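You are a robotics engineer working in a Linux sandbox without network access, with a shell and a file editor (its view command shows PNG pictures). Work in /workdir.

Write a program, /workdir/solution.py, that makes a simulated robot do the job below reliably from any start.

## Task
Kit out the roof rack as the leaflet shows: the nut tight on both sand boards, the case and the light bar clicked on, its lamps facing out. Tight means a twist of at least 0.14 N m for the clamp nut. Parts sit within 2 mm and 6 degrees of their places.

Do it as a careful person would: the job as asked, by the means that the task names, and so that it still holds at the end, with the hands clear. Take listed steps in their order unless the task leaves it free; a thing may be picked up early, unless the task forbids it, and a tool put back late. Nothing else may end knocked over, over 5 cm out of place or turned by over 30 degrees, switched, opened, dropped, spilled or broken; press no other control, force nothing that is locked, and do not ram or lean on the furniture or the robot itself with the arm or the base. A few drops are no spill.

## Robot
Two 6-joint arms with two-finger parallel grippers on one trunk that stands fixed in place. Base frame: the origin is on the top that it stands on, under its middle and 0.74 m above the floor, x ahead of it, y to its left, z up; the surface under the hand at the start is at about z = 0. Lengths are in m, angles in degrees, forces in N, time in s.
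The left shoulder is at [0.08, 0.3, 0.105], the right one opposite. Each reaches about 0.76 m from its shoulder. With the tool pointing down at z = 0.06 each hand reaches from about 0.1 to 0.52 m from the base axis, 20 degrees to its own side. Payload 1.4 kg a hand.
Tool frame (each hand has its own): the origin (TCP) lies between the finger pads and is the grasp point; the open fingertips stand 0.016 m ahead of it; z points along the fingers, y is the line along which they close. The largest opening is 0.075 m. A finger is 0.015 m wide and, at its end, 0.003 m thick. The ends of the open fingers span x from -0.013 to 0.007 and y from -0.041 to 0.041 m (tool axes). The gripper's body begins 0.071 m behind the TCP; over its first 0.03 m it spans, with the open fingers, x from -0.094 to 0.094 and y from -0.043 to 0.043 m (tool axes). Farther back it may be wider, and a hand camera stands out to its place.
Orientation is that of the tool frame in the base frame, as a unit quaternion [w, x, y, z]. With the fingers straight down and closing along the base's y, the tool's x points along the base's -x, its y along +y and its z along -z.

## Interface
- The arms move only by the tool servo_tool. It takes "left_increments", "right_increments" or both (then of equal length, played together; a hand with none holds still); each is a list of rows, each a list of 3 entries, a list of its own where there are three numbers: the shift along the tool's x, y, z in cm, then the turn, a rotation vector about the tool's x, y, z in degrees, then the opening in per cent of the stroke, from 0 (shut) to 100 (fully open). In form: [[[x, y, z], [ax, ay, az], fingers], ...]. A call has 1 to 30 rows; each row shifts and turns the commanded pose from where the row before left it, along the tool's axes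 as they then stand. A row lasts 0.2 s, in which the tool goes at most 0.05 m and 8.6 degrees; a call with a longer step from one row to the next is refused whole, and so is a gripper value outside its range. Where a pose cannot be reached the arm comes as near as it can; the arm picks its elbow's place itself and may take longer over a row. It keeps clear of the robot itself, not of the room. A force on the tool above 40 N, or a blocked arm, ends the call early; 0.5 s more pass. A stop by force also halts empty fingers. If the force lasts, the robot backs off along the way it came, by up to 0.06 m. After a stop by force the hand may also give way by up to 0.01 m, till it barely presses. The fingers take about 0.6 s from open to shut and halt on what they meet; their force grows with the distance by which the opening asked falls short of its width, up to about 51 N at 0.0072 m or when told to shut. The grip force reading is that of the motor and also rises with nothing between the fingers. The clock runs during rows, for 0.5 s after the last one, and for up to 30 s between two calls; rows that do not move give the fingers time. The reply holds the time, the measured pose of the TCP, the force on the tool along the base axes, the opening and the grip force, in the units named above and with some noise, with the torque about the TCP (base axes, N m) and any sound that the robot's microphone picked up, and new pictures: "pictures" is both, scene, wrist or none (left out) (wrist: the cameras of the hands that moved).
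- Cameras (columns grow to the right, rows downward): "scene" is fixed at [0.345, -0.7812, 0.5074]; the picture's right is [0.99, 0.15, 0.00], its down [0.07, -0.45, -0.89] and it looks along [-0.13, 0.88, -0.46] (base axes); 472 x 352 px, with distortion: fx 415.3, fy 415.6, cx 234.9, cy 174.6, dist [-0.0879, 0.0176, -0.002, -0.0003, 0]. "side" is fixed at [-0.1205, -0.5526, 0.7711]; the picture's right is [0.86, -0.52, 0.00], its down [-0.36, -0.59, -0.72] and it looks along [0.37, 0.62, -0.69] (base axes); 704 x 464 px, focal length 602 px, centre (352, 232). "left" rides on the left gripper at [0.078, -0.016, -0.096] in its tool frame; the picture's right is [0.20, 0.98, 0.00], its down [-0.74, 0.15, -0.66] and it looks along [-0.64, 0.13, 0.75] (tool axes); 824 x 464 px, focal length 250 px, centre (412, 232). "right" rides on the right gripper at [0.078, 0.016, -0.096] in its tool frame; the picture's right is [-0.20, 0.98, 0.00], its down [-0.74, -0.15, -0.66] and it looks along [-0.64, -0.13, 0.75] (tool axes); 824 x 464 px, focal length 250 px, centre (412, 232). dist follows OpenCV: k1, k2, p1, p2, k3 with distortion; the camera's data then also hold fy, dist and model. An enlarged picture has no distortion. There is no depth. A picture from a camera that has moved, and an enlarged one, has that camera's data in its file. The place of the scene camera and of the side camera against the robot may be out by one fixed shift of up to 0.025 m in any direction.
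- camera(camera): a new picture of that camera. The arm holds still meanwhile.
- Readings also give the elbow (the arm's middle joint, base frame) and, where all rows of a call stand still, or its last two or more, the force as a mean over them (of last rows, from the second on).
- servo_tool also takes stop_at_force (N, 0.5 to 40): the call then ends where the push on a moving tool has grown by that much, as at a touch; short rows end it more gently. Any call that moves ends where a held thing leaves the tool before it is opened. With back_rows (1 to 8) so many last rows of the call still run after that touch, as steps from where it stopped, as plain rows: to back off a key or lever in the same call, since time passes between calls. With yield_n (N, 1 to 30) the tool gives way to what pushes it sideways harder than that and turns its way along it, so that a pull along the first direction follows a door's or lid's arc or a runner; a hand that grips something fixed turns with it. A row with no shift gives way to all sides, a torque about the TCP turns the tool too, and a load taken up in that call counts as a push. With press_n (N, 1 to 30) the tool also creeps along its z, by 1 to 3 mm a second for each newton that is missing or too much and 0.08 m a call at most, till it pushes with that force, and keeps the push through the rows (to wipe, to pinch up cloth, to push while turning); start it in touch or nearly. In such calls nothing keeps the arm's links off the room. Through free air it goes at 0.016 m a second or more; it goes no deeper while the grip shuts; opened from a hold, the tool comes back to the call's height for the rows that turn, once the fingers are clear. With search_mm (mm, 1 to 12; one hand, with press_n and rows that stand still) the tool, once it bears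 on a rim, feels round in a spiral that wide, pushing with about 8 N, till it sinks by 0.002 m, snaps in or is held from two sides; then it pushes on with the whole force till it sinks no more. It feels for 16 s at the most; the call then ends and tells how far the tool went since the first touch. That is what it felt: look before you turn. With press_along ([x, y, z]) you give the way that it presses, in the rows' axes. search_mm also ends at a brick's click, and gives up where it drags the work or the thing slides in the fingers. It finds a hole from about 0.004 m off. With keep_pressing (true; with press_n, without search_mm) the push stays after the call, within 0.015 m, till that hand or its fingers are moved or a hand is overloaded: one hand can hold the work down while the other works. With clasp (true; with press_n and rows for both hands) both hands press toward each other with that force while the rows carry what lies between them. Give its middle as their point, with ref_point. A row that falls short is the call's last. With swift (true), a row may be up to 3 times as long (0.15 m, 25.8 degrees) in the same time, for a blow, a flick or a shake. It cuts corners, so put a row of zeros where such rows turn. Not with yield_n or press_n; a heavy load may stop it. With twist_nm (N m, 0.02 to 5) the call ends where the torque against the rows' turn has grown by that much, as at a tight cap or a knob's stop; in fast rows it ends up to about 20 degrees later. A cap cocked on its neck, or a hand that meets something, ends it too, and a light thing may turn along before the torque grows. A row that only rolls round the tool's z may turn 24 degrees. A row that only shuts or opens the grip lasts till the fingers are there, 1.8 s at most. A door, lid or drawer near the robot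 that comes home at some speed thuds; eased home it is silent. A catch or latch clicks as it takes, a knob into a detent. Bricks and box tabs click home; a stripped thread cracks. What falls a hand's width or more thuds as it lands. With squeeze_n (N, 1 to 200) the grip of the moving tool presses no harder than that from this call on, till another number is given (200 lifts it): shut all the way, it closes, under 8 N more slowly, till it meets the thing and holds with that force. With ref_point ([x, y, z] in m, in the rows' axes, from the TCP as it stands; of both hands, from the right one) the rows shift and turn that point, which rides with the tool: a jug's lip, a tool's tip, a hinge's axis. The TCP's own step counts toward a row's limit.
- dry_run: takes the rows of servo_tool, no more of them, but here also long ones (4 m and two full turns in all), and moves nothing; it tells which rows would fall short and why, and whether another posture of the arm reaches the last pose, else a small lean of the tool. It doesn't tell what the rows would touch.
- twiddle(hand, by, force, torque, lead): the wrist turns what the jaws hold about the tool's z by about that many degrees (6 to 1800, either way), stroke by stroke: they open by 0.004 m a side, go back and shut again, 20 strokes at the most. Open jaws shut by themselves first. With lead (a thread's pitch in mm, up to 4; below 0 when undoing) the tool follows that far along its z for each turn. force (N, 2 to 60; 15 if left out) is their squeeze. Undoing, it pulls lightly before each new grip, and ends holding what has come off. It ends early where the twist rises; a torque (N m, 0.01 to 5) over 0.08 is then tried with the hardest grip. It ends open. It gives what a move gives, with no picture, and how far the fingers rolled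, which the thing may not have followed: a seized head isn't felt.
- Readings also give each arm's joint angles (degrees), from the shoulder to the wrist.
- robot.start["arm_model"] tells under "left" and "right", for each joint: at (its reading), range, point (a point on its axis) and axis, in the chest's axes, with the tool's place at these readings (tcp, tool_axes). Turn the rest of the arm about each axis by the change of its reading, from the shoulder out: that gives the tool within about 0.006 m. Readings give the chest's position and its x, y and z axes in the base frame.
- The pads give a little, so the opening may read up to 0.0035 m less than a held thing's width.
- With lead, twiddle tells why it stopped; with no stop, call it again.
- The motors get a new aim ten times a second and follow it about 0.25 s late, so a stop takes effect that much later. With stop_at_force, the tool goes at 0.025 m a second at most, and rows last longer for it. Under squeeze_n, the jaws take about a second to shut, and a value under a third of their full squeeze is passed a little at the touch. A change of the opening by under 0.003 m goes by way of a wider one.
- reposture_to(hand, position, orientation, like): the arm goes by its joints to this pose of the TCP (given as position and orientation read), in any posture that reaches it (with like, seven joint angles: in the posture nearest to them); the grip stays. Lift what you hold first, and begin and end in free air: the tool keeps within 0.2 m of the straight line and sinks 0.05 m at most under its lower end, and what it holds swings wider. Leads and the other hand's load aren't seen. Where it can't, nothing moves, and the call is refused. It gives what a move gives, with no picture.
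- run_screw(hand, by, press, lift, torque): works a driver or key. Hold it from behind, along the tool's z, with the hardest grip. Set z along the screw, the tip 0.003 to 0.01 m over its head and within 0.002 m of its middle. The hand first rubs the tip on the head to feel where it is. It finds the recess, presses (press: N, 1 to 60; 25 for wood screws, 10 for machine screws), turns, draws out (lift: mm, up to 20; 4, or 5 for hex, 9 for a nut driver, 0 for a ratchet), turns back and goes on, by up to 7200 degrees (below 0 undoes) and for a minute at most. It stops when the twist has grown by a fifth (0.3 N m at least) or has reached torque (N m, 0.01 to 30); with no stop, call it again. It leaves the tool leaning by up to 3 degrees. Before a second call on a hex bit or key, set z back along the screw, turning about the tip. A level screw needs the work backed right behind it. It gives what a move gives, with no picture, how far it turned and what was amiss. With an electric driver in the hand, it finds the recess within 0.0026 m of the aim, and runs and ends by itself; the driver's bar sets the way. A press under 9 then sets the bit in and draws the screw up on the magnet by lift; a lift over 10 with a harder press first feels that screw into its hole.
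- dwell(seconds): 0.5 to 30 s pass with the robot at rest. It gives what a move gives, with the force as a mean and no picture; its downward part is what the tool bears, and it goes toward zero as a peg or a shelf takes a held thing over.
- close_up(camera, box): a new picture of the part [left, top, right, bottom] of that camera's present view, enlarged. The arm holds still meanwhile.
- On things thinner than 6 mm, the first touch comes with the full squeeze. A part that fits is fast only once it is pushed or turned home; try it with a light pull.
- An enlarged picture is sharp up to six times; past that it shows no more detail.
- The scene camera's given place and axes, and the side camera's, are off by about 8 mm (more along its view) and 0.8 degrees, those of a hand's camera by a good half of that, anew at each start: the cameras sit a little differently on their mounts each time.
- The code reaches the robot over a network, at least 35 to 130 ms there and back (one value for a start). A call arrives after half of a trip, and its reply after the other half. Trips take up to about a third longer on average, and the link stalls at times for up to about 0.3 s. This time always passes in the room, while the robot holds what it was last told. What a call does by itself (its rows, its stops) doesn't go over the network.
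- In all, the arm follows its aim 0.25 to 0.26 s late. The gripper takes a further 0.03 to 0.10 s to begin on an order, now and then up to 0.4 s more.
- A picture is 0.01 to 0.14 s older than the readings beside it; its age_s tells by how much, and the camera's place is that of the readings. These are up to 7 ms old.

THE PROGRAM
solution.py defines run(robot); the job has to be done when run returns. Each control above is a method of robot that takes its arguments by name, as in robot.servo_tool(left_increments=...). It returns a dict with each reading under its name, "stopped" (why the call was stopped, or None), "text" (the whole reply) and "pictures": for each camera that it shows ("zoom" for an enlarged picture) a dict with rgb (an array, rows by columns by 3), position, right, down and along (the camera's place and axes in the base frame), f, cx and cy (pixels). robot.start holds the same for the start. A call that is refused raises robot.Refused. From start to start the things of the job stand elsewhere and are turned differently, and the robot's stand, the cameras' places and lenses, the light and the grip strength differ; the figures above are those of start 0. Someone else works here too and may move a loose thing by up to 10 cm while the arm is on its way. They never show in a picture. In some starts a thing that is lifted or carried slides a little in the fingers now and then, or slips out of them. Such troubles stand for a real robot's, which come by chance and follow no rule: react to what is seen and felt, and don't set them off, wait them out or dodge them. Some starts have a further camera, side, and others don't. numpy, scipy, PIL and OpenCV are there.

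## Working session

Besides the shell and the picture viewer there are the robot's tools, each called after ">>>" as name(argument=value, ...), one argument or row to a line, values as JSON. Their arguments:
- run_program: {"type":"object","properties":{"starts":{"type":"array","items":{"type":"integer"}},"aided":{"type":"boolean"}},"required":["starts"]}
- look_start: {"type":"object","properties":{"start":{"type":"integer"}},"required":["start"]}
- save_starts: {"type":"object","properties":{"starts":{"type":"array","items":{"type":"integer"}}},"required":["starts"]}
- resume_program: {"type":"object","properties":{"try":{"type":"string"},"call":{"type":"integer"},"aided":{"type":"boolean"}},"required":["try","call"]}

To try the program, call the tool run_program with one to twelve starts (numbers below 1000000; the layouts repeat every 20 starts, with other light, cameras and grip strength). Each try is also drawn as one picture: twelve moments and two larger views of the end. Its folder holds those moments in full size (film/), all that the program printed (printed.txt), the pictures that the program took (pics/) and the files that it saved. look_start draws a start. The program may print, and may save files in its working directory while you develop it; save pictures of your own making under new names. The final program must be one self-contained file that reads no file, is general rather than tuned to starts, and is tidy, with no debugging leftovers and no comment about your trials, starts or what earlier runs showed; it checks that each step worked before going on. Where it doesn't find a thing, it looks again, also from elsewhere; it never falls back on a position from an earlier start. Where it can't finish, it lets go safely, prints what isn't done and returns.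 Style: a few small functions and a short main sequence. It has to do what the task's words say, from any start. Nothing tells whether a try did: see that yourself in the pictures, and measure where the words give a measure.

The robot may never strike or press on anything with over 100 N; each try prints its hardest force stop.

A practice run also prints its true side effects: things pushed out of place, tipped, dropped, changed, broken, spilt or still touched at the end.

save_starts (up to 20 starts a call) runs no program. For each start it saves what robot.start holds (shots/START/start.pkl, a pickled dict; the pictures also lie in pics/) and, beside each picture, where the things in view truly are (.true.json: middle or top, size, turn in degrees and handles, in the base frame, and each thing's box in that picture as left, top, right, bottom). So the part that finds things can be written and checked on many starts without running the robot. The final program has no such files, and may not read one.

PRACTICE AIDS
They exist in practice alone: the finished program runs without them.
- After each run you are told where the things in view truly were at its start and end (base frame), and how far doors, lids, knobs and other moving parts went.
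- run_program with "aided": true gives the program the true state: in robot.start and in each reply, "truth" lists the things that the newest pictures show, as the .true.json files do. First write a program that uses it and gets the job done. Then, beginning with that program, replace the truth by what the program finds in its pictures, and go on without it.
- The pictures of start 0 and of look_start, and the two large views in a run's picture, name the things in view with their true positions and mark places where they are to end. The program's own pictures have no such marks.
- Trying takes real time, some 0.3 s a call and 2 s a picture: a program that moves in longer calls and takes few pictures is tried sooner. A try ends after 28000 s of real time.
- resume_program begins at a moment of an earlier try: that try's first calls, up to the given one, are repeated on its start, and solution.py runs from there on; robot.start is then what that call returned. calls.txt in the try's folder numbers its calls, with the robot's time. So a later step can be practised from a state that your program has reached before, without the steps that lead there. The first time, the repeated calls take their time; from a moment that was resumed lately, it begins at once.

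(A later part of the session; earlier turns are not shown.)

View /workdir/pics/a.png

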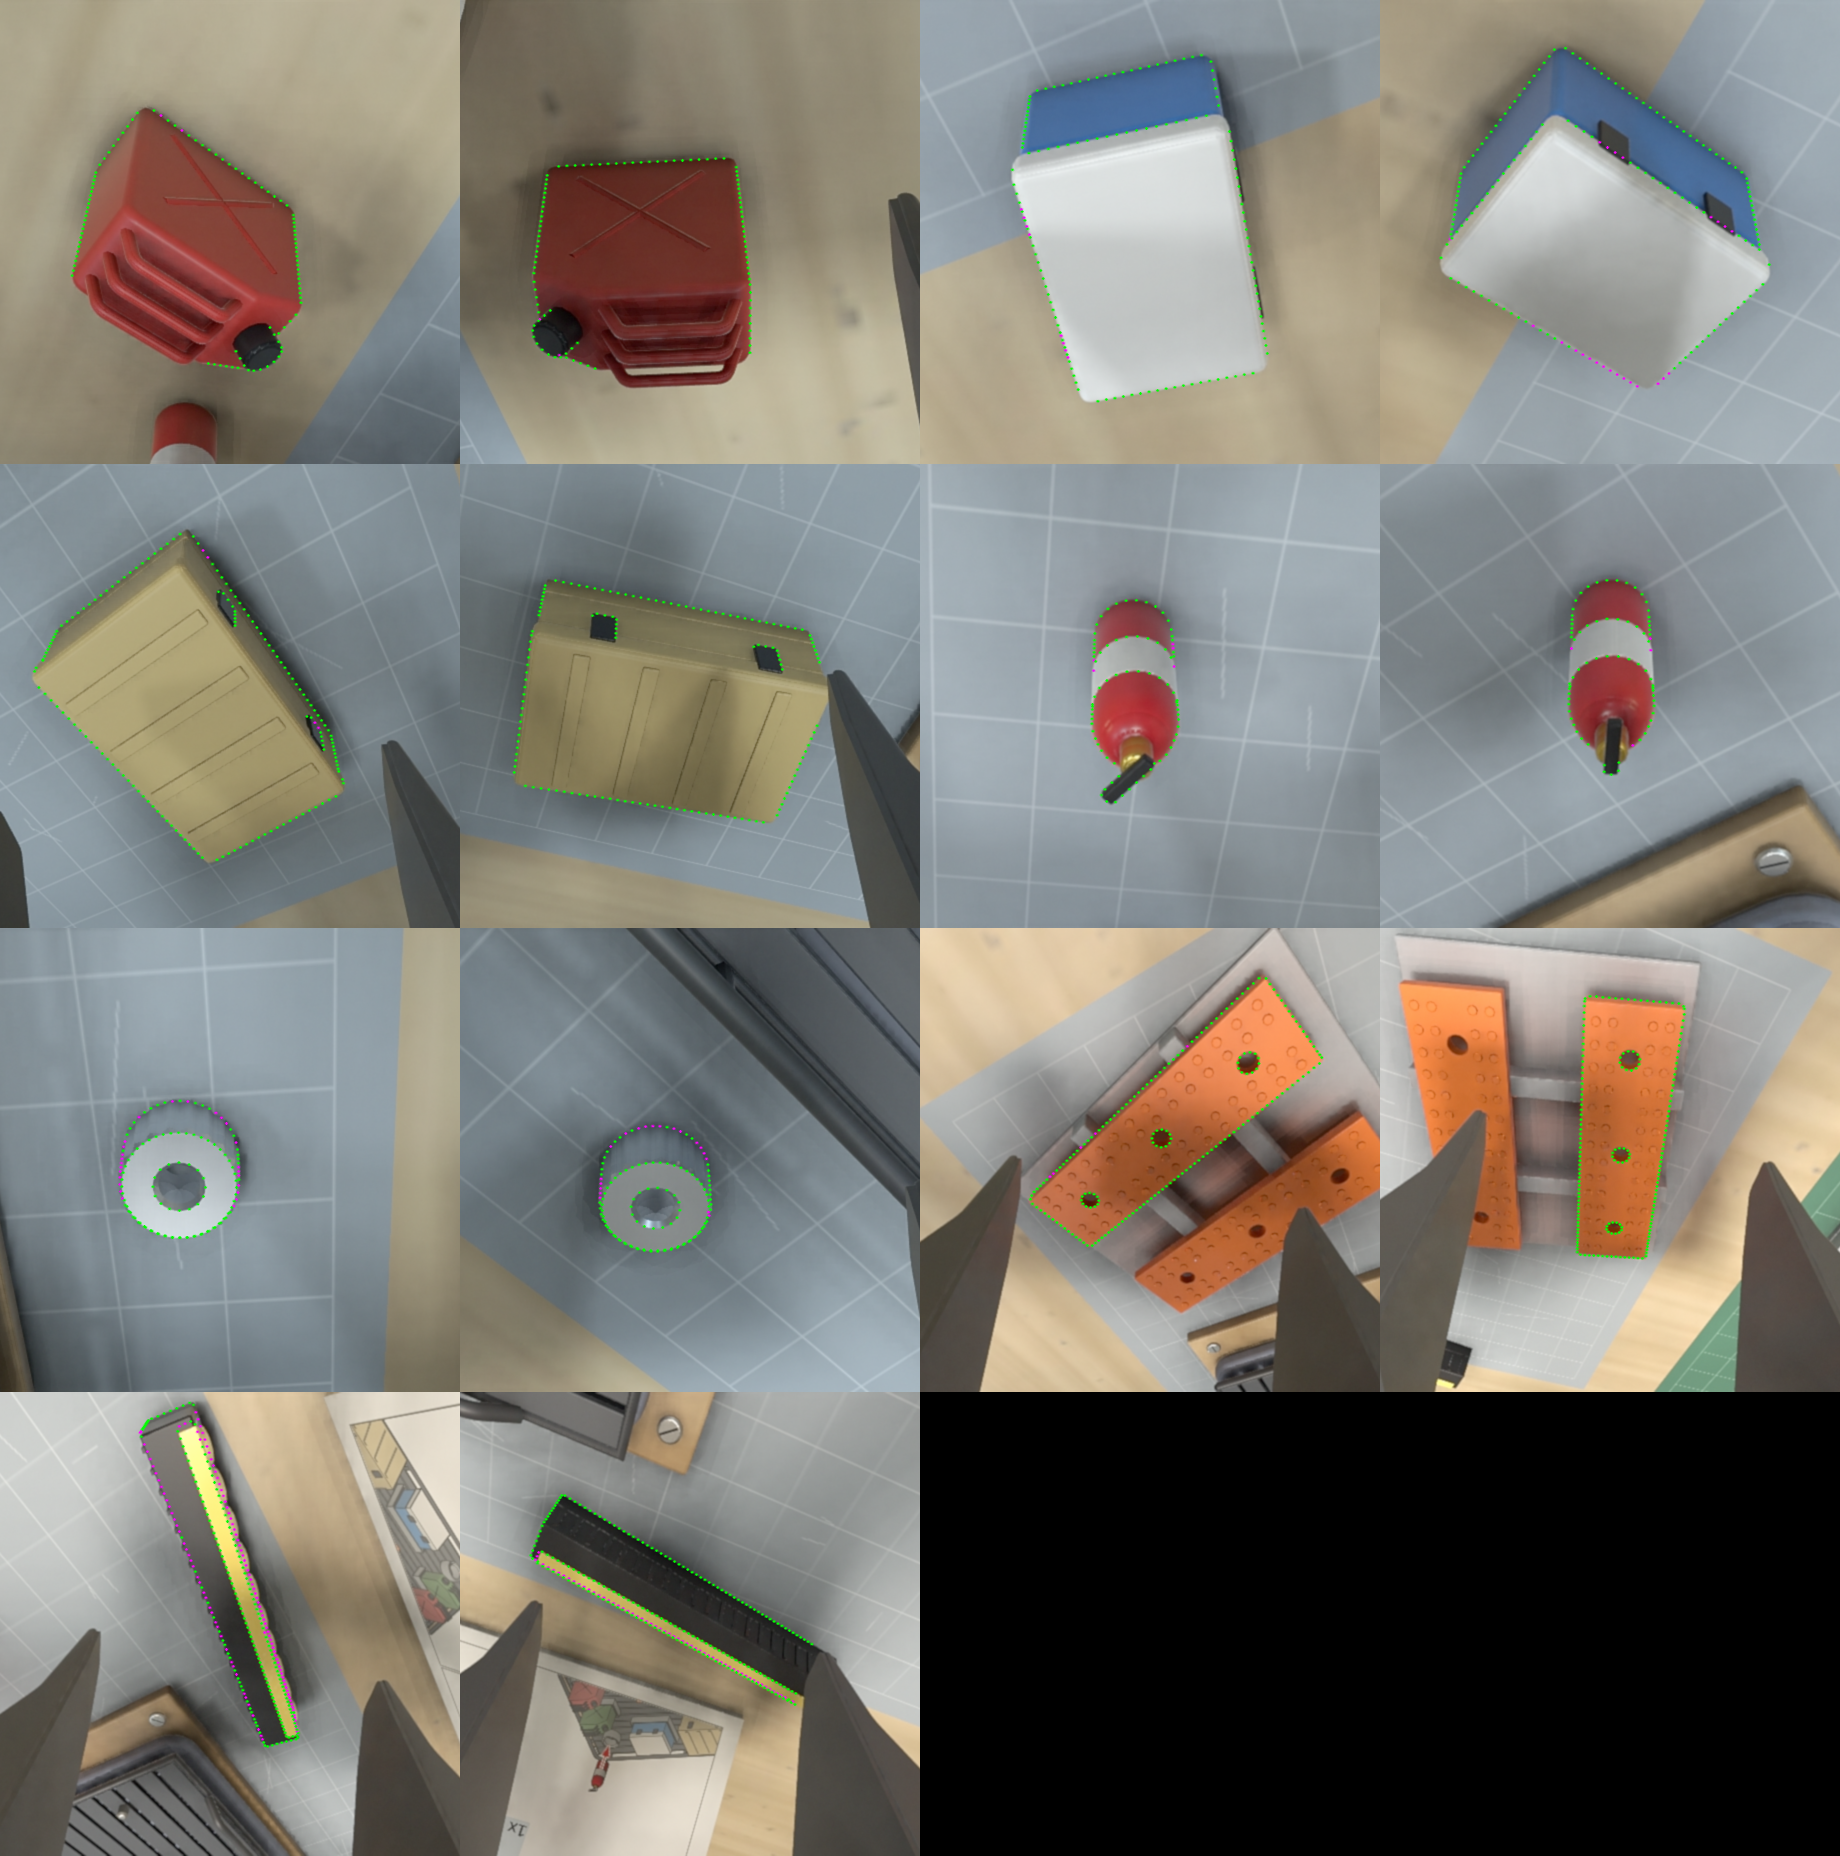

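```bash
cd /workdir && ls && cat src/a_geom.py
```

```text
ba0.py
cal_finger.py
cal_parts.py
cal_rack.py
cal_rack2.py
dev.py
kin.py
lib0.py
mont.py
pics
rackcal.pkl
rackcal2.pkl
runs
shots
solution.py
src
start0
t1.py
t2.py
t3.py
t4.py
t5.py
tab.py
import cv2
import numpy as np
from scipy.spatial.transform import Rotation

# Lengths are in mm and angles in degrees. A pose is a 4 x 4 matrix.

# ---------------------------------------------------------------- geometry


def pose(shift=(0, 0, 0), turn=(0, 0, 0)):
    T = np.eye(4)
    T[:3, :3] = Rotation.from_rotvec(np.radians(turn)).as_matrix()
    T[:3, 3] = shift
    return T


def upright(x, y, z=0, yaw=0):
    return pose((x, y, z), (0, 0, yaw))


def twist(T):
    """The shift and the turn of a pose, as six numbers."""
    return np.r_[T[:3, 3], np.degrees(Rotation.from_matrix(T[:3, :3]).as_rotvec())]


def inv(T):
    return np.linalg.inv(T)


def apply(T, points):
    return np.asarray(points, float) @ T[:3, :3].T + T[:3, 3]


def unit(v):
    return v / (np.linalg.norm(v, axis=-1, keepdims=True) + 1e-12)


def dot(a, b):
    return (a * b).sum(-1)


def yaw_of(T):
    return np.degrees(np.arctan2(T[1, 0], T[0, 0]))


def tilt_of(T):
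    return np.degrees(np.arccos(np.clip(T[2, 2], -1, 1)))


def wrap(angle, period=360):
    return (angle + period / 2) % period - period / 2


def rect(w, l, z, x=0, y=0):
    return np.array([(x + i * w / 2, y + j * l / 2, z) for i, j in ((-1, -1), (1, -1), (1, 1), (-1, 1))])


def circle(d, z, x=0, y=0, n=24):
    a = np.arange(n) * 2 * np.pi / n
    r = d / (1 + np.cos(np.pi / n))
    return np.c_[x + r * np.cos(a), y + r * np.sin(a), np.full(n, z)]


# ------------------------------------------------------------ shape models

# A tone tells how the logarithm of red, green and blue rises into a surface.
LIGHT, DARK = (.4, .4, .4), (-.4, -.4, -.4)
RED, GREEN, BLUE, YELLOW = (1, -.5, -.5), (-1, 2, -1), (-1, 0, 1), (1, 1, -2)
ANY = (0, 0, 0)


class Shape:
    """Convex solids, which hide things, and points along the edges that a camera can find."""

    def __init__(self, spacing=2.0):
        self.spacing = spacing
        self.solids, self.corners, self.rows = [], np.zeros((0, 3)), np.zeros((0, 17))

    def edge(self, a, b, face, other, tone, radius=0, owner=-1):
        n = max(1, int(np.linalg.norm(b - a) / self.spacing + .37))
        points = a + np.outer((np.arange(n) + .5) / n, b - a)
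        rest = np.r_[unit(b - a), face, other, tone, radius, owner]
        self.rows = np.vstack([self.rows, np.c_[points, np.tile(rest, (n, 1))]])

    def solid(self, rings, tone=None, radius=0):
        """A solid through a stack of rings, grown by a radius; with a tone, its outline is sought."""
        rings = np.array(rings, float)
        middle, after = rings.mean((0, 1)), np.roll(rings, -1, 1)
        sides = unit(np.cross(after[1:] - rings[:-1], rings[1:] - after[:-1]))
        sides *= np.sign(dot(sides, rings[1:] - middle))[..., None]
        caps = [unit(np.cross(r, np.roll(r, -1, 0)).sum(0)) for r in (rings[0], rings[-1])]
        caps = [c * np.sign(c @ (r[0] - middle)) for c, r in zip(caps, (rings[0], rings[-1]))]
        bands = [np.broadcast_to(caps[0], sides[0].shape), *sides, np.broadcast_to(caps[1], sides[0].shape)]
        for i, j in np.ndindex(rings.shape[:2]) if tone else ():
            style = tone, radius, len(self.solids)
            self.edge(rings[i, j], after[i, j], bands[i][j], bands[i + 1][j], *style)
            if i:
                self.edge(rings[i - 1, j], rings[i, j], bands[i][j - 1], bands[i][j], *style)
        normals, corners = np.vstack([*sides, caps]), rings.reshape(-1, 3)
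        self.solids.append((normals, (normals @ corners.T).max(1) + radius, tone))
        self.corners = np.vstack([self.corners, corners + radius * np.sign(corners - middle)])
        return self

    def box(self, w, l, low, high, tone=None, radius=0, x=0, y=0):
        w, l = w - 2 * radius, l - 2 * radius
        return self.solid([rect(w, l, low + radius, x, y), rect(w, l, high - radius, x, y)], tone, radius)

    def post(self, d, low, high, tone=None, x=0, y=0, n=24):
        return self.solid([circle(d, low, x, y, n), circle(d, high, x, y, n)], tone)

    def patch(self, ring, tone, face=(0, 0, 1)):
        """The border of a flat patch on a face."""
        for a, b in zip(ring, np.roll(ring, -1, 0)):
            out = unit(np.cross(b - a, face))
            self.edge(a, b, face, out * np.sign(out @ (a - ring.mean(0))), tone)
        return self

    def hoop(self, d, z, way, tone):
        """The upper (way 1) or lower (way -1) border of a band round a post."""
        ring = circle(d, z)
        for a, b in zip(ring, np.roll(ring, -1, 0)):
            self.edge(a, b, unit((a + b) * (1, 1, 0)), (0, 0, way), tone)
        return self


def entry(solid, eye, points, margin=0):
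    """Where the rays from the eye enter a solid, as a share of the way to the points."""
    normals, offsets, _ = solid
    rate = (points - eye) @ normals.T
    share = (offsets + margin - normals @ eye) / np.where(rate == 0, 1e-9, rate)
    enter, leave = np.where(rate < 0, share, 0).max(1), np.where(rate < 0, np.inf, share).min(1)
    return np.where(enter < leave, enter, np.inf)
```

```bash
cd /workdir && cat src/b_vision.py src/c_models.py
```

```text
# ------------------------------------------------------------------ vision


class View:
    """A picture, the pose of its camera, and the shapes (with poses) that may hide things in it."""

    def __init__(self, picture, camera, screens=()):
        self.rgb = cv2.GaussianBlur(picture["rgb"].astype(np.float32), (0, 0), .6)
        self.log = np.log(self.rgb + 10)
        self.f, self.centre = picture["f"], np.array([picture["cx"], picture["cy"]]) - .5
        self.size = np.array(self.rgb.shape[1::-1])
        self.camera, self.screens, self.slopes = camera, list(screens), {}

    def pixels(self, points):
        c = apply(inv(self.camera), points)
        return c[..., :2] / np.maximum(c[..., 2:], 1) * self.f + self.centre

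    def shows(self, pixels, border=3):
        return ((pixels > border) & (pixels < self.size - 1 - border)).all(-1)

    def on_level(self, pixels, z):
        """The points at height z that these pixels show."""
        flat = (np.asarray(pixels, float) - self.centre) / self.f
        ray = np.concatenate([flat, np.ones_like(flat[..., :1])], -1) @ self.camera[:3, :3].T
        return self.camera[:3, 3] + ray * (z - self.camera[2, 3]) / np.minimum(ray[..., 2:], -1e-3)

    def hidden(self, points, margin=1.5):
        hidden = np.zeros(len(points), bool)
        for shape, T in self.screens:
            eye, local = apply(inv(T), self.camera[:3, 3]), apply(inv(T), points)
            for solid in shape.solids:
                hidden |= entry(solid, eye, local, margin) < 1
        return hidden

    def slope(self, tone, blur):
        """How a tone changes across the blurred picture."""
        if (tone, blur) not in self.slopes:
            level = cv2.GaussianBlur(self.log @ np.float32(tone if any(tone) else LIGHT), (0, 0), blur)
            self.slopes[tone, blur] = np.dstack(np.gradient(level)[::-1]) * 2.5 * blur
        return self.slopes[tone, blur]


class Outline:
    """The points of a shape's edges that a view shows with the shape at pose T."""

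    def __init__(self, view, shape, T):
        eye, rows = apply(inv(T), view.camera[:3, 3]), shape.rows
        front, other = (dot(rows[:, :3] - eye, rows[:, k:k + 3]) < 0 for k in (6, 9))
        index = np.flatnonzero(np.where(rows[:, 16] < 0, front, front != other))
        point, along, face, other, tone, radius, owner = np.split(rows[index], [3, 6, 9, 12, 15, 16], 1)
        across = np.cross(along, unit(point - eye))
        out = unit(across) * np.sign(dot(across, other + face * (owner >= 0)))[:, None]
        point = point + radius * out
        probe = point + .5 * np.where(owner < 0, face, out)
        keep = view.shows(view.pixels(apply(T, point))) & ~view.hidden(apply(T, probe))
        for i, solid in enumerate(shape.solids):
            share = entry(solid, eye, probe)
            alike = (owner[:, 0] >= 0) & (solid[2] is None or (tone == solid[2]).all(1))
            keep &= (owner[:, 0] == i) | (share > 1) & ~(alike & np.isfinite(share))
        self.index, self.point, self.tone, out = index[keep], point[keep], tone[keep], out[keep]
        to_camera = inv(view.camera) @ T
        flat = (out @ to_camera[:3, :3].T)[:, :2]
        self.pixel, self.normal = view.pixels(apply(T, self.point)), unit(flat)
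        self.gain = view.f / apply(to_camera, self.point)[:, 2] / np.linalg.norm(flat, axis=1)
        self.jacobian = self.gain[:, None] * np.c_[out, np.radians(np.cross(self.point, out))]
        self.weight = np.linalg.norm(across[keep], axis=1) ** 2

    def crossings(self, view, reach):
        """Along each point's normal: the offsets of the picture's edges, and how well each suits."""
        steps, side = np.arange(-reach - 2, reach + 3), self.normal[:, ::-1] * (1, -1)
        grid = self.pixel[:, None] + steps[:, None] * self.normal[:, None]
        rgb = np.mean([cv2.remap(view.rgb, np.float32(grid + k * side[:, None]), None, cv2.INTER_LINEAR,
                                 borderMode=cv2.BORDER_REPLICATE) for k in (-1.5, 0, 1.5)], 0)
        sharp = np.linalg.norm(rgb[:, 2:] - rgb[:, :-2], axis=2)
        before, here, after = sharp[:, :-2], sharp[:, 1:-1], sharp[:, 2:]
        rise = np.log(rgb[:, :-4] + 10) - np.log(rgb[:, 4:] + 10)
        step = np.where(self.tone.any(1)[:, None], dot(rise, self.tone[:, None]), np.abs(rise).mean(2) * 2)
        suit = np.maximum(step - .04, 0) / (np.abs(step) + .2) * ((here >= before) & (here > after))
        return steps[2:-2] + np.clip((after - before) / (4 * here - 2 * before - 2 * after + 1e-6), -.5, .5), suit


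def search(view, shape, T, spread, blur, tries=500):
    """Of many poses round T, the one whose outline best follows the blurred picture, with its score."""
    line = Outline(view, shape, T)
    if len(line.point) < 8:
        return T, 0
    pick = np.arange(0, len(line.point), 1 + len(line.point) // 160)
    random, best = np.random.default_rng(0), np.zeros((1, 6))
    for shrink in (1, .4, .15):
        moves = np.vstack([best, best[random.integers(len(best), size=tries)]
                           + random.normal(size=(tries, 6)) * spread * shrink])
        turns = Rotation.from_rotvec(np.radians(moves[:, 3:])).as_matrix()
        pixels = view.pixels(apply(T, line.point[pick] @ turns.transpose(0, 2, 1) + moves[:, None, :3]))
        u, v = np.moveaxis(np.clip(pixels.round(), 0, view.size - 1).astype(int), 2, 0)
        score = 0
        for tone in {tuple(t) for t in line.tone[pick]}:
            own = (line.tone[pick] == tone).all(1)
            slope = view.slope(tone, max(1, round(blur * shrink ** .5)))[v[:, own], u[:, own]]
            step = -dot(slope, line.normal[pick][own])
            step = (step if any(tone) else np.abs(step)) * view.shows(pixels[:, own], 0)
            score = score + step / (np.linalg.norm(slope, axis=2) + .2) @ line.weight[pick][own]
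        score = score / line.weight[pick].sum() - .004 * ((moves / (np.add(spread, 1e-9))) ** 2).sum(1)
        best = moves[np.argsort(-score)[:8]]
    return T @ pose(best[0, :3], best[0, 3:]), score.max()


def refine(views, shape, T, prior, spread, reaches=(8, 4, 2)):
    """Fits a pose to the views' edges, held to the prior by its spread.

    Returns the pose and the share of the outline that lies on fitting edges."""
    firmness, share = np.diag(1 / np.square(spread)), 0
    for reach in reaches:
        lines = [(Outline(view, shape, T), view) for view in views]
        lines = [(line, *line.crossings(view, reach + 1)) for line, view in lines if len(line.point)]
        if sum(len(line.point) for line, _, _ in lines) < 8:
            return T, 0
        J, weight, offsets, suit = (np.concatenate(part) for part in zip(
            *[(line.jacobian, line.weight, offsets, suit) for line, offsets, suit in lines]))
        move, strayed, each = np.zeros(6), twist(inv(prior) @ T), np.arange(len(J))
        for width in reach * np.array([.8, .6, .45, .35, .3]):
            misses = offsets - (J @ move)[:, None]
            best = (suit * np.exp(-.5 * (misses / (width + .5)) ** 2)).argmax(1)
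            miss, found = misses[each, best], suit[each, best]
            w = weight * found / (1 + (miss / width) ** 2) ** 2 / (1 + width ** 2)
            move += np.linalg.solve(J.T * w @ J + firmness, J.T @ (w * miss) - firmness @ (strayed + move))
        T = T @ pose(move[:3], move[3:])
        share = weight @ ((np.abs(miss) < 1.2) & (found > .15)) / weight.sum()
    return T, share


def fingers(width):
    shape = Shape()
    for side in (1, -1):
        rings = [[(x, side * (width / 2 + y), z) for x, y in ((6, inner), (6, outer), (back, thin), (back, inner))]
                 for z, back, inner, outer, thin in ((15.7, -6, 0, 2.8, 2), (-10.2, -28.7, .75, 7.4, 3),
                                                     (-52, -66.9, 3.55, 24.9, 5))]
        shape.solid(rings[:2], DARK).solid(rings[1:], DARK)
    shape.rows = shape.rows[shape.rows[:, 2] > -40]
    return shape.box(110, 2 * 25 + width, -71, -52, x=-39).box(100, 100, -130, -71, x=-25)
```

```bash
cd /workdir && cat dev.py kin.py lib0.py
```

```text
import pickle,glob,json,numpy as np,cv2
from PIL import Image
def load(*names):
    g={}
    for n in names: exec(compile(open(f'/workdir/src/{n}.py').read(),n,'exec'),g)
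    return g
def campose(p):
    T=np.eye(4);u,_,v=np.linalg.svd(np.array([p['right'],p['down'],p['along']]).T);T[:3,:3]=u@v;T[:3,3]=np.array(p['position'])*1000;return T
def toolpose(o,h):
    from scipy.spatial.transform import Rotation
    q=o[h+'_orientation'];T=np.eye(4);T[:3,:3]=Rotation.from_quat([*q[1:],q[0]]).as_matrix();T[:3,3]=np.array(o[h+'_position'])*1000;return T
def picfile(f):
    p=json.load(open(f+'.json'));p['rgb']=np.array(Image.open(f+'.png').convert('RGB'));return p
def draw(g,view,items,k=1,gamma=.7,rgb=None):
    im=(255*((view.rgb if rgb is None else rgb)/255.)**gamma).astype(np.uint8)
    if k!=1: im=cv2.resize(im,None,fx=k,fy=k,interpolation=cv2.INTER_CUBIC)
    im=np.ascontiguousarray(im)
    for shape,T in items:
        l=g['Outline'](view,shape,T)
        if not len(l.point): continue
        off,suit=l.crossings(view,2)
        ok=((np.abs(off)<1.2)&(suit>.15)).any(1)
        for p,o in zip(l.pixel,ok): cv2.circle(im,tuple(int(round(c)) for c in ((p+.5)*k-.5)*16),12,(0,255,0) if o else (255,0,255),-1,cv2.LINE_AA,4)
    return im
def sheet(ims,cols,out,W=None):
    if W: ims=[cv2.resize(i,(W,int(i.shape[0]*W/i.shape[1])),interpolation=cv2.INTER_AREA) for i in ims]
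    h=max(i.shape[0] for i in ims);w=max(i.shape[1] for i in ims);rows=(len(ims)+cols-1)//cols
    M=np.zeros((rows*h,cols*w,3),np.uint8)
    for k,i in enumerate(ims): M[k//cols*h:k//cols*h+i.shape[0],k%cols*w:k%cols*w+i.shape[1]]=i
    Image.fromarray(M).save(out)
def calibrate(g,make,par,free,obs,rounds=3,reach=3,prior=None,sig=3.,verbose=True):
    """obs: list of dict(views,T,prior,spread). Joint fit of shape parameters and poses."""
    Outline,pose,twist,inv=g['Outline'],g['pose'],g['twist'],g['inv']
    par=dict(par);p0=dict(par)
    for r in range(rounds):
        sh=make(par);D=[]
        for k in free:
            for e in (1e-4,-1e-4):
                s2=make({**par,k:par[k]+e})
                if s2.rows.shape==sh.rows.shape: break
            D.append((s2.rows-sh.rows)/e)
        D=np.array(D);n=len(free);H=np.eye(n)/sig**2;b=np.array([(p0[k]-par[k]) for k in free])/sig**2;tot=[]
        for k,(v,s) in (prior or {}).items(): i=free.index(k);H[i,i]+=1/s**2;b[i]+=(v-par[k])/s**2
        for o in obs:
            o['T'],o['q']=g['refine'](o['views'],sh,o['T'],o['prior'],o['spread'],(reach,2))
            if o['q']<.3: continue
            Js=[];ms=[];ws=[]
            for v in o['views']:
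                l=Outline(v,sh,o['T'])
                if not len(l.point): continue
                off,suit=l.crossings(v,reach);j=(suit*np.exp(-.5*(off/(reach*.6))**2)).argmax(1);e=np.arange(len(j));m=off[e,j]
                Jp=(D[:,l.index,:3]*l.jacobian[None,:,:3]).sum(2)+D[:,l.index,15]*l.gain
                Js.append(np.c_[Jp.T,l.jacobian]);ms.append(m);ws.append(l.weight*suit[e,j]/(1+(m/(reach*.4))**2)**2)
            J=np.vstack(Js);m=np.concatenate(ms);w=np.concatenate(ws);A=J.T*w@J;c=J.T@(w*m)
            F=np.diag(1/np.square(o['spread']));A[n:,n:]+=F;c[n:]-=F@twist(inv(o['prior'])@o['T'])
            S=A[:n,n:]@np.linalg.inv(A[n:,n:]);H+=A[:n,:n]-S@A[n:,:n];b+=c[:n]-S@c[n:];tot.append(np.sqrt(w@m**2/w.sum()))
        d=np.linalg.solve(H,b)
        for k,x in zip(free,d): par[k]+=x
    if verbose:
        sd=np.sqrt(np.diag(np.linalg.inv(H)))
        print('rms',np.round(np.mean(tot),3),len(tot),'of',len(obs),' '.join(f'{k}={par[k]:.2f}({s:.2f})' for k,s in zip(free,sd)))
    return par
def calibrate2(g,make,par,free,obs,reaches=(8,6,4,3,2,2),prior=None,sig=3.):
    """like calibrate, but obs['views'] holds (view, extra) and make(par, extra) builds the shape"""
    Outline,pose,twist,inv=g['Outline'],g['pose'],g['twist'],g['inv']
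    par=dict(par);p0=dict(par);n=len(free)
    for reach in reaches:
        cache={}
        def get(x):
            if x not in cache:
                sh=make(par,x);D=[]
                for k in free:
                    for e in (1e-4,-1e-4):
                        s2=make({**par,k:par[k]+e},x)
                        if s2.rows.shape==sh.rows.shape: break
                    D.append((s2.rows-sh.rows)/e)
                cache[x]=sh,np.array(D).reshape(n,*sh.rows.shape)
            return cache[x]
        H=np.eye(n)/sig**2;b=np.array([(p0[k]-par[k]) for k in free])/sig**2;tot=[];back=[]
        for k,(v,s) in (prior or {}).items(): i=free.index(k);H[i,i]+=1/s**2;b[i]+=(v-par[k])/s**2
        for o in obs:
            Js=[];ms=[];ws=[]
            for v,x in o['views']:
                sh,D=get(x);l=Outline(v,sh,o['T'])
                if not len(l.point): continue
                R=int(reach*max(1,v.f/400));off,suit=l.crossings(v,R);j=(suit*np.exp(-.5*(off/(R*.6))**2)).argmax(1);e=np.arange(len(j));m=off[e,j]
                Jp=(D[:,l.index,:3]*l.jacobian[None,:,:3]).sum(2)+D[:,l.index,15]*l.gain
                Js.append(np.c_[Jp.T,l.jacobian]);ms.append(m);ws.append(l.weight*suit[e,j]/(1+(m/(R*.5))**2)**2)
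            J=np.vstack(Js);m=np.concatenate(ms);w=np.concatenate(ws);A=J.T*w@J;c=J.T@(w*m)
            F=np.diag(1/np.square(o['spread']));A[n:,n:]+=F;c[n:]-=F@twist(inv(o['prior'])@o['T'])
            I=np.linalg.inv(A[n:,n:]);S=A[:n,n:]@I;H+=A[:n,:n]-S@A[n:,:n];b+=c[:n]-S@c[n:];tot.append(np.sqrt(w@m**2/w.sum()));back.append((o,I,c[n:],A[n:,:n]))
        d=np.linalg.solve(H,b)
        for k,x in zip(free,d): par[k]+=x
        for o,I,c,B in back: e=I@(c-B@d);o['T']=o['T']@pose(e[:3],e[3:])
    sd=np.sqrt(np.diag(np.linalg.inv(H)))
    print('rms',np.round(np.mean(tot),3),' '.join(f'{k}={par[k]:.2f}({s:.2f})' for k,s in zip(free,sd)))
    return par
def nominal(h):
    s=1 if h=='right' else -1
    return campose(dict(right=[-.2025*s,.9793,0],down=[-.739,-.1525*s,-.6563],along=[-.6428,-.133*s,.7545],position=[.0774,.0164*s,-.0966]))
import numpy as np
from scipy.spatial.transform import Rotation as Rot
def rotv(v): return Rot.from_rotvec(v).as_matrix()
class Kin:
    def __init__(s,start,side):
        m=start['arm_model'][side]; keep=[0,1,3,4,5,6]
        c=np.array(start['chest position'])
        s.at=np.radians(m['at'])[keep]; s.lim=np.radians(m['range'])[keep]
        s.pt=np.array(m['point'])[keep]+c; a=np.array(m['axis'])[keep]; s.ax=a/np.linalg.norm(a,axis=1)[:,None]
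        s.tcp=np.array(m['tcp'])+c; u,_,v=np.linalg.svd(np.array(m['tool_axes']).T); s.R=u@v
    def fk(s,q):
        R=np.eye(3);t=np.zeros(3);P=[];A=[]
        for i in range(6):
            P.append(R@s.pt[i]+t);A.append(R@s.ax[i])
            Q=rotv(s.ax[i]*(q[i]-s.at[i])); t=t+R@(s.pt[i]-Q@s.pt[i]);R=R@Q
        p=R@s.tcp+t;P=np.array(P);A=np.array(A)
        return p,R@s.R,np.vstack([np.cross(A,p-P).T,A.T]),P
    def ik(s,p,R,q=None):
        if q is None:
            q=s.at.copy()
            az=np.arctan2(p[1]-s.pt[0][1],p[0]-s.pt[0][0]); q[0]=az*s.ax[0][2]
            yaw=np.arctan2(-R[1,0],-R[0,0]); d=(yaw-az+np.pi)%(2*np.pi)-np.pi
            q[5]=d*np.sign(s.ax[5][2])
        for _ in range(40):
            pp,RR,J,_=s.fk(q); e=np.r_[p-pp,Rot.from_matrix(R@RR.T).as_rotvec()]
            if np.abs(e).max()<1e-5: break
            d=np.linalg.solve(J.T@J+1e-5*np.eye(6),J.T@e); q=q+d*min(1,0.4/np.abs(d).max())
        return q,np.abs(e).max()<1e-3
import numpy as np, cv2
from scipy.spatial.transform import Rotation as Rot
def qR(q): return Rot.from_quat([q[1],q[2],q[3],q[0]]).as_matrix()
def down(yaw=0,pitch=0):
    return Rot.from_euler('z',yaw,degrees=True).as_matrix()@Rot.from_euler('y',pitch,degrees=True).as_matrix()@np.diag([-1.,1,-1])
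class Arm:
    def __init__(s,robot,side):
        s.r=robot;s.side=side;s.last=robot.start
        s.p=np.array(robot.start[side+'_position']);s.R=qR(robot.start[side+'_orientation']);s.g=100
    def rows(s,p,R,step=0.03,ang=7):
        p=np.array(p,float)
        rv=Rot.from_matrix(s.R.T@R).as_rotvec()
        n=int(max(1,np.ceil(np.linalg.norm(p-s.p)/step),np.ceil(np.degrees(np.linalg.norm(rv))/ang)))
        rows=[];Rc=s.R
        for i in range(n):
            rows.append([list(Rc.T@(p-s.p)/n*100),list(np.degrees(rv)/n),s.g])
            Rc=Rc@Rot.from_rotvec(rv/n).as_matrix()
        return rows
    def go(s,p,R,**kw):
        rows=s.rows(p,R)
        for i in range(0,len(rows),30):
            o=s.r.servo_tool(**{s.side+'_increments':rows[i:i+30]},**kw)
        s.p=np.array(p,float);s.R=R;s.last=o
        print(s.side,'cmd',np.round(p,4),'got',o[s.side+'_position'],'dR',np.round(np.degrees(Rot.from_matrix(R.T@qR(o[s.side+'_orientation'])).as_rotvec()),2),'F',o[s.side+'_wrist_force'],o['stopped'],o[s.side+'_joint angles'])
        return o
```

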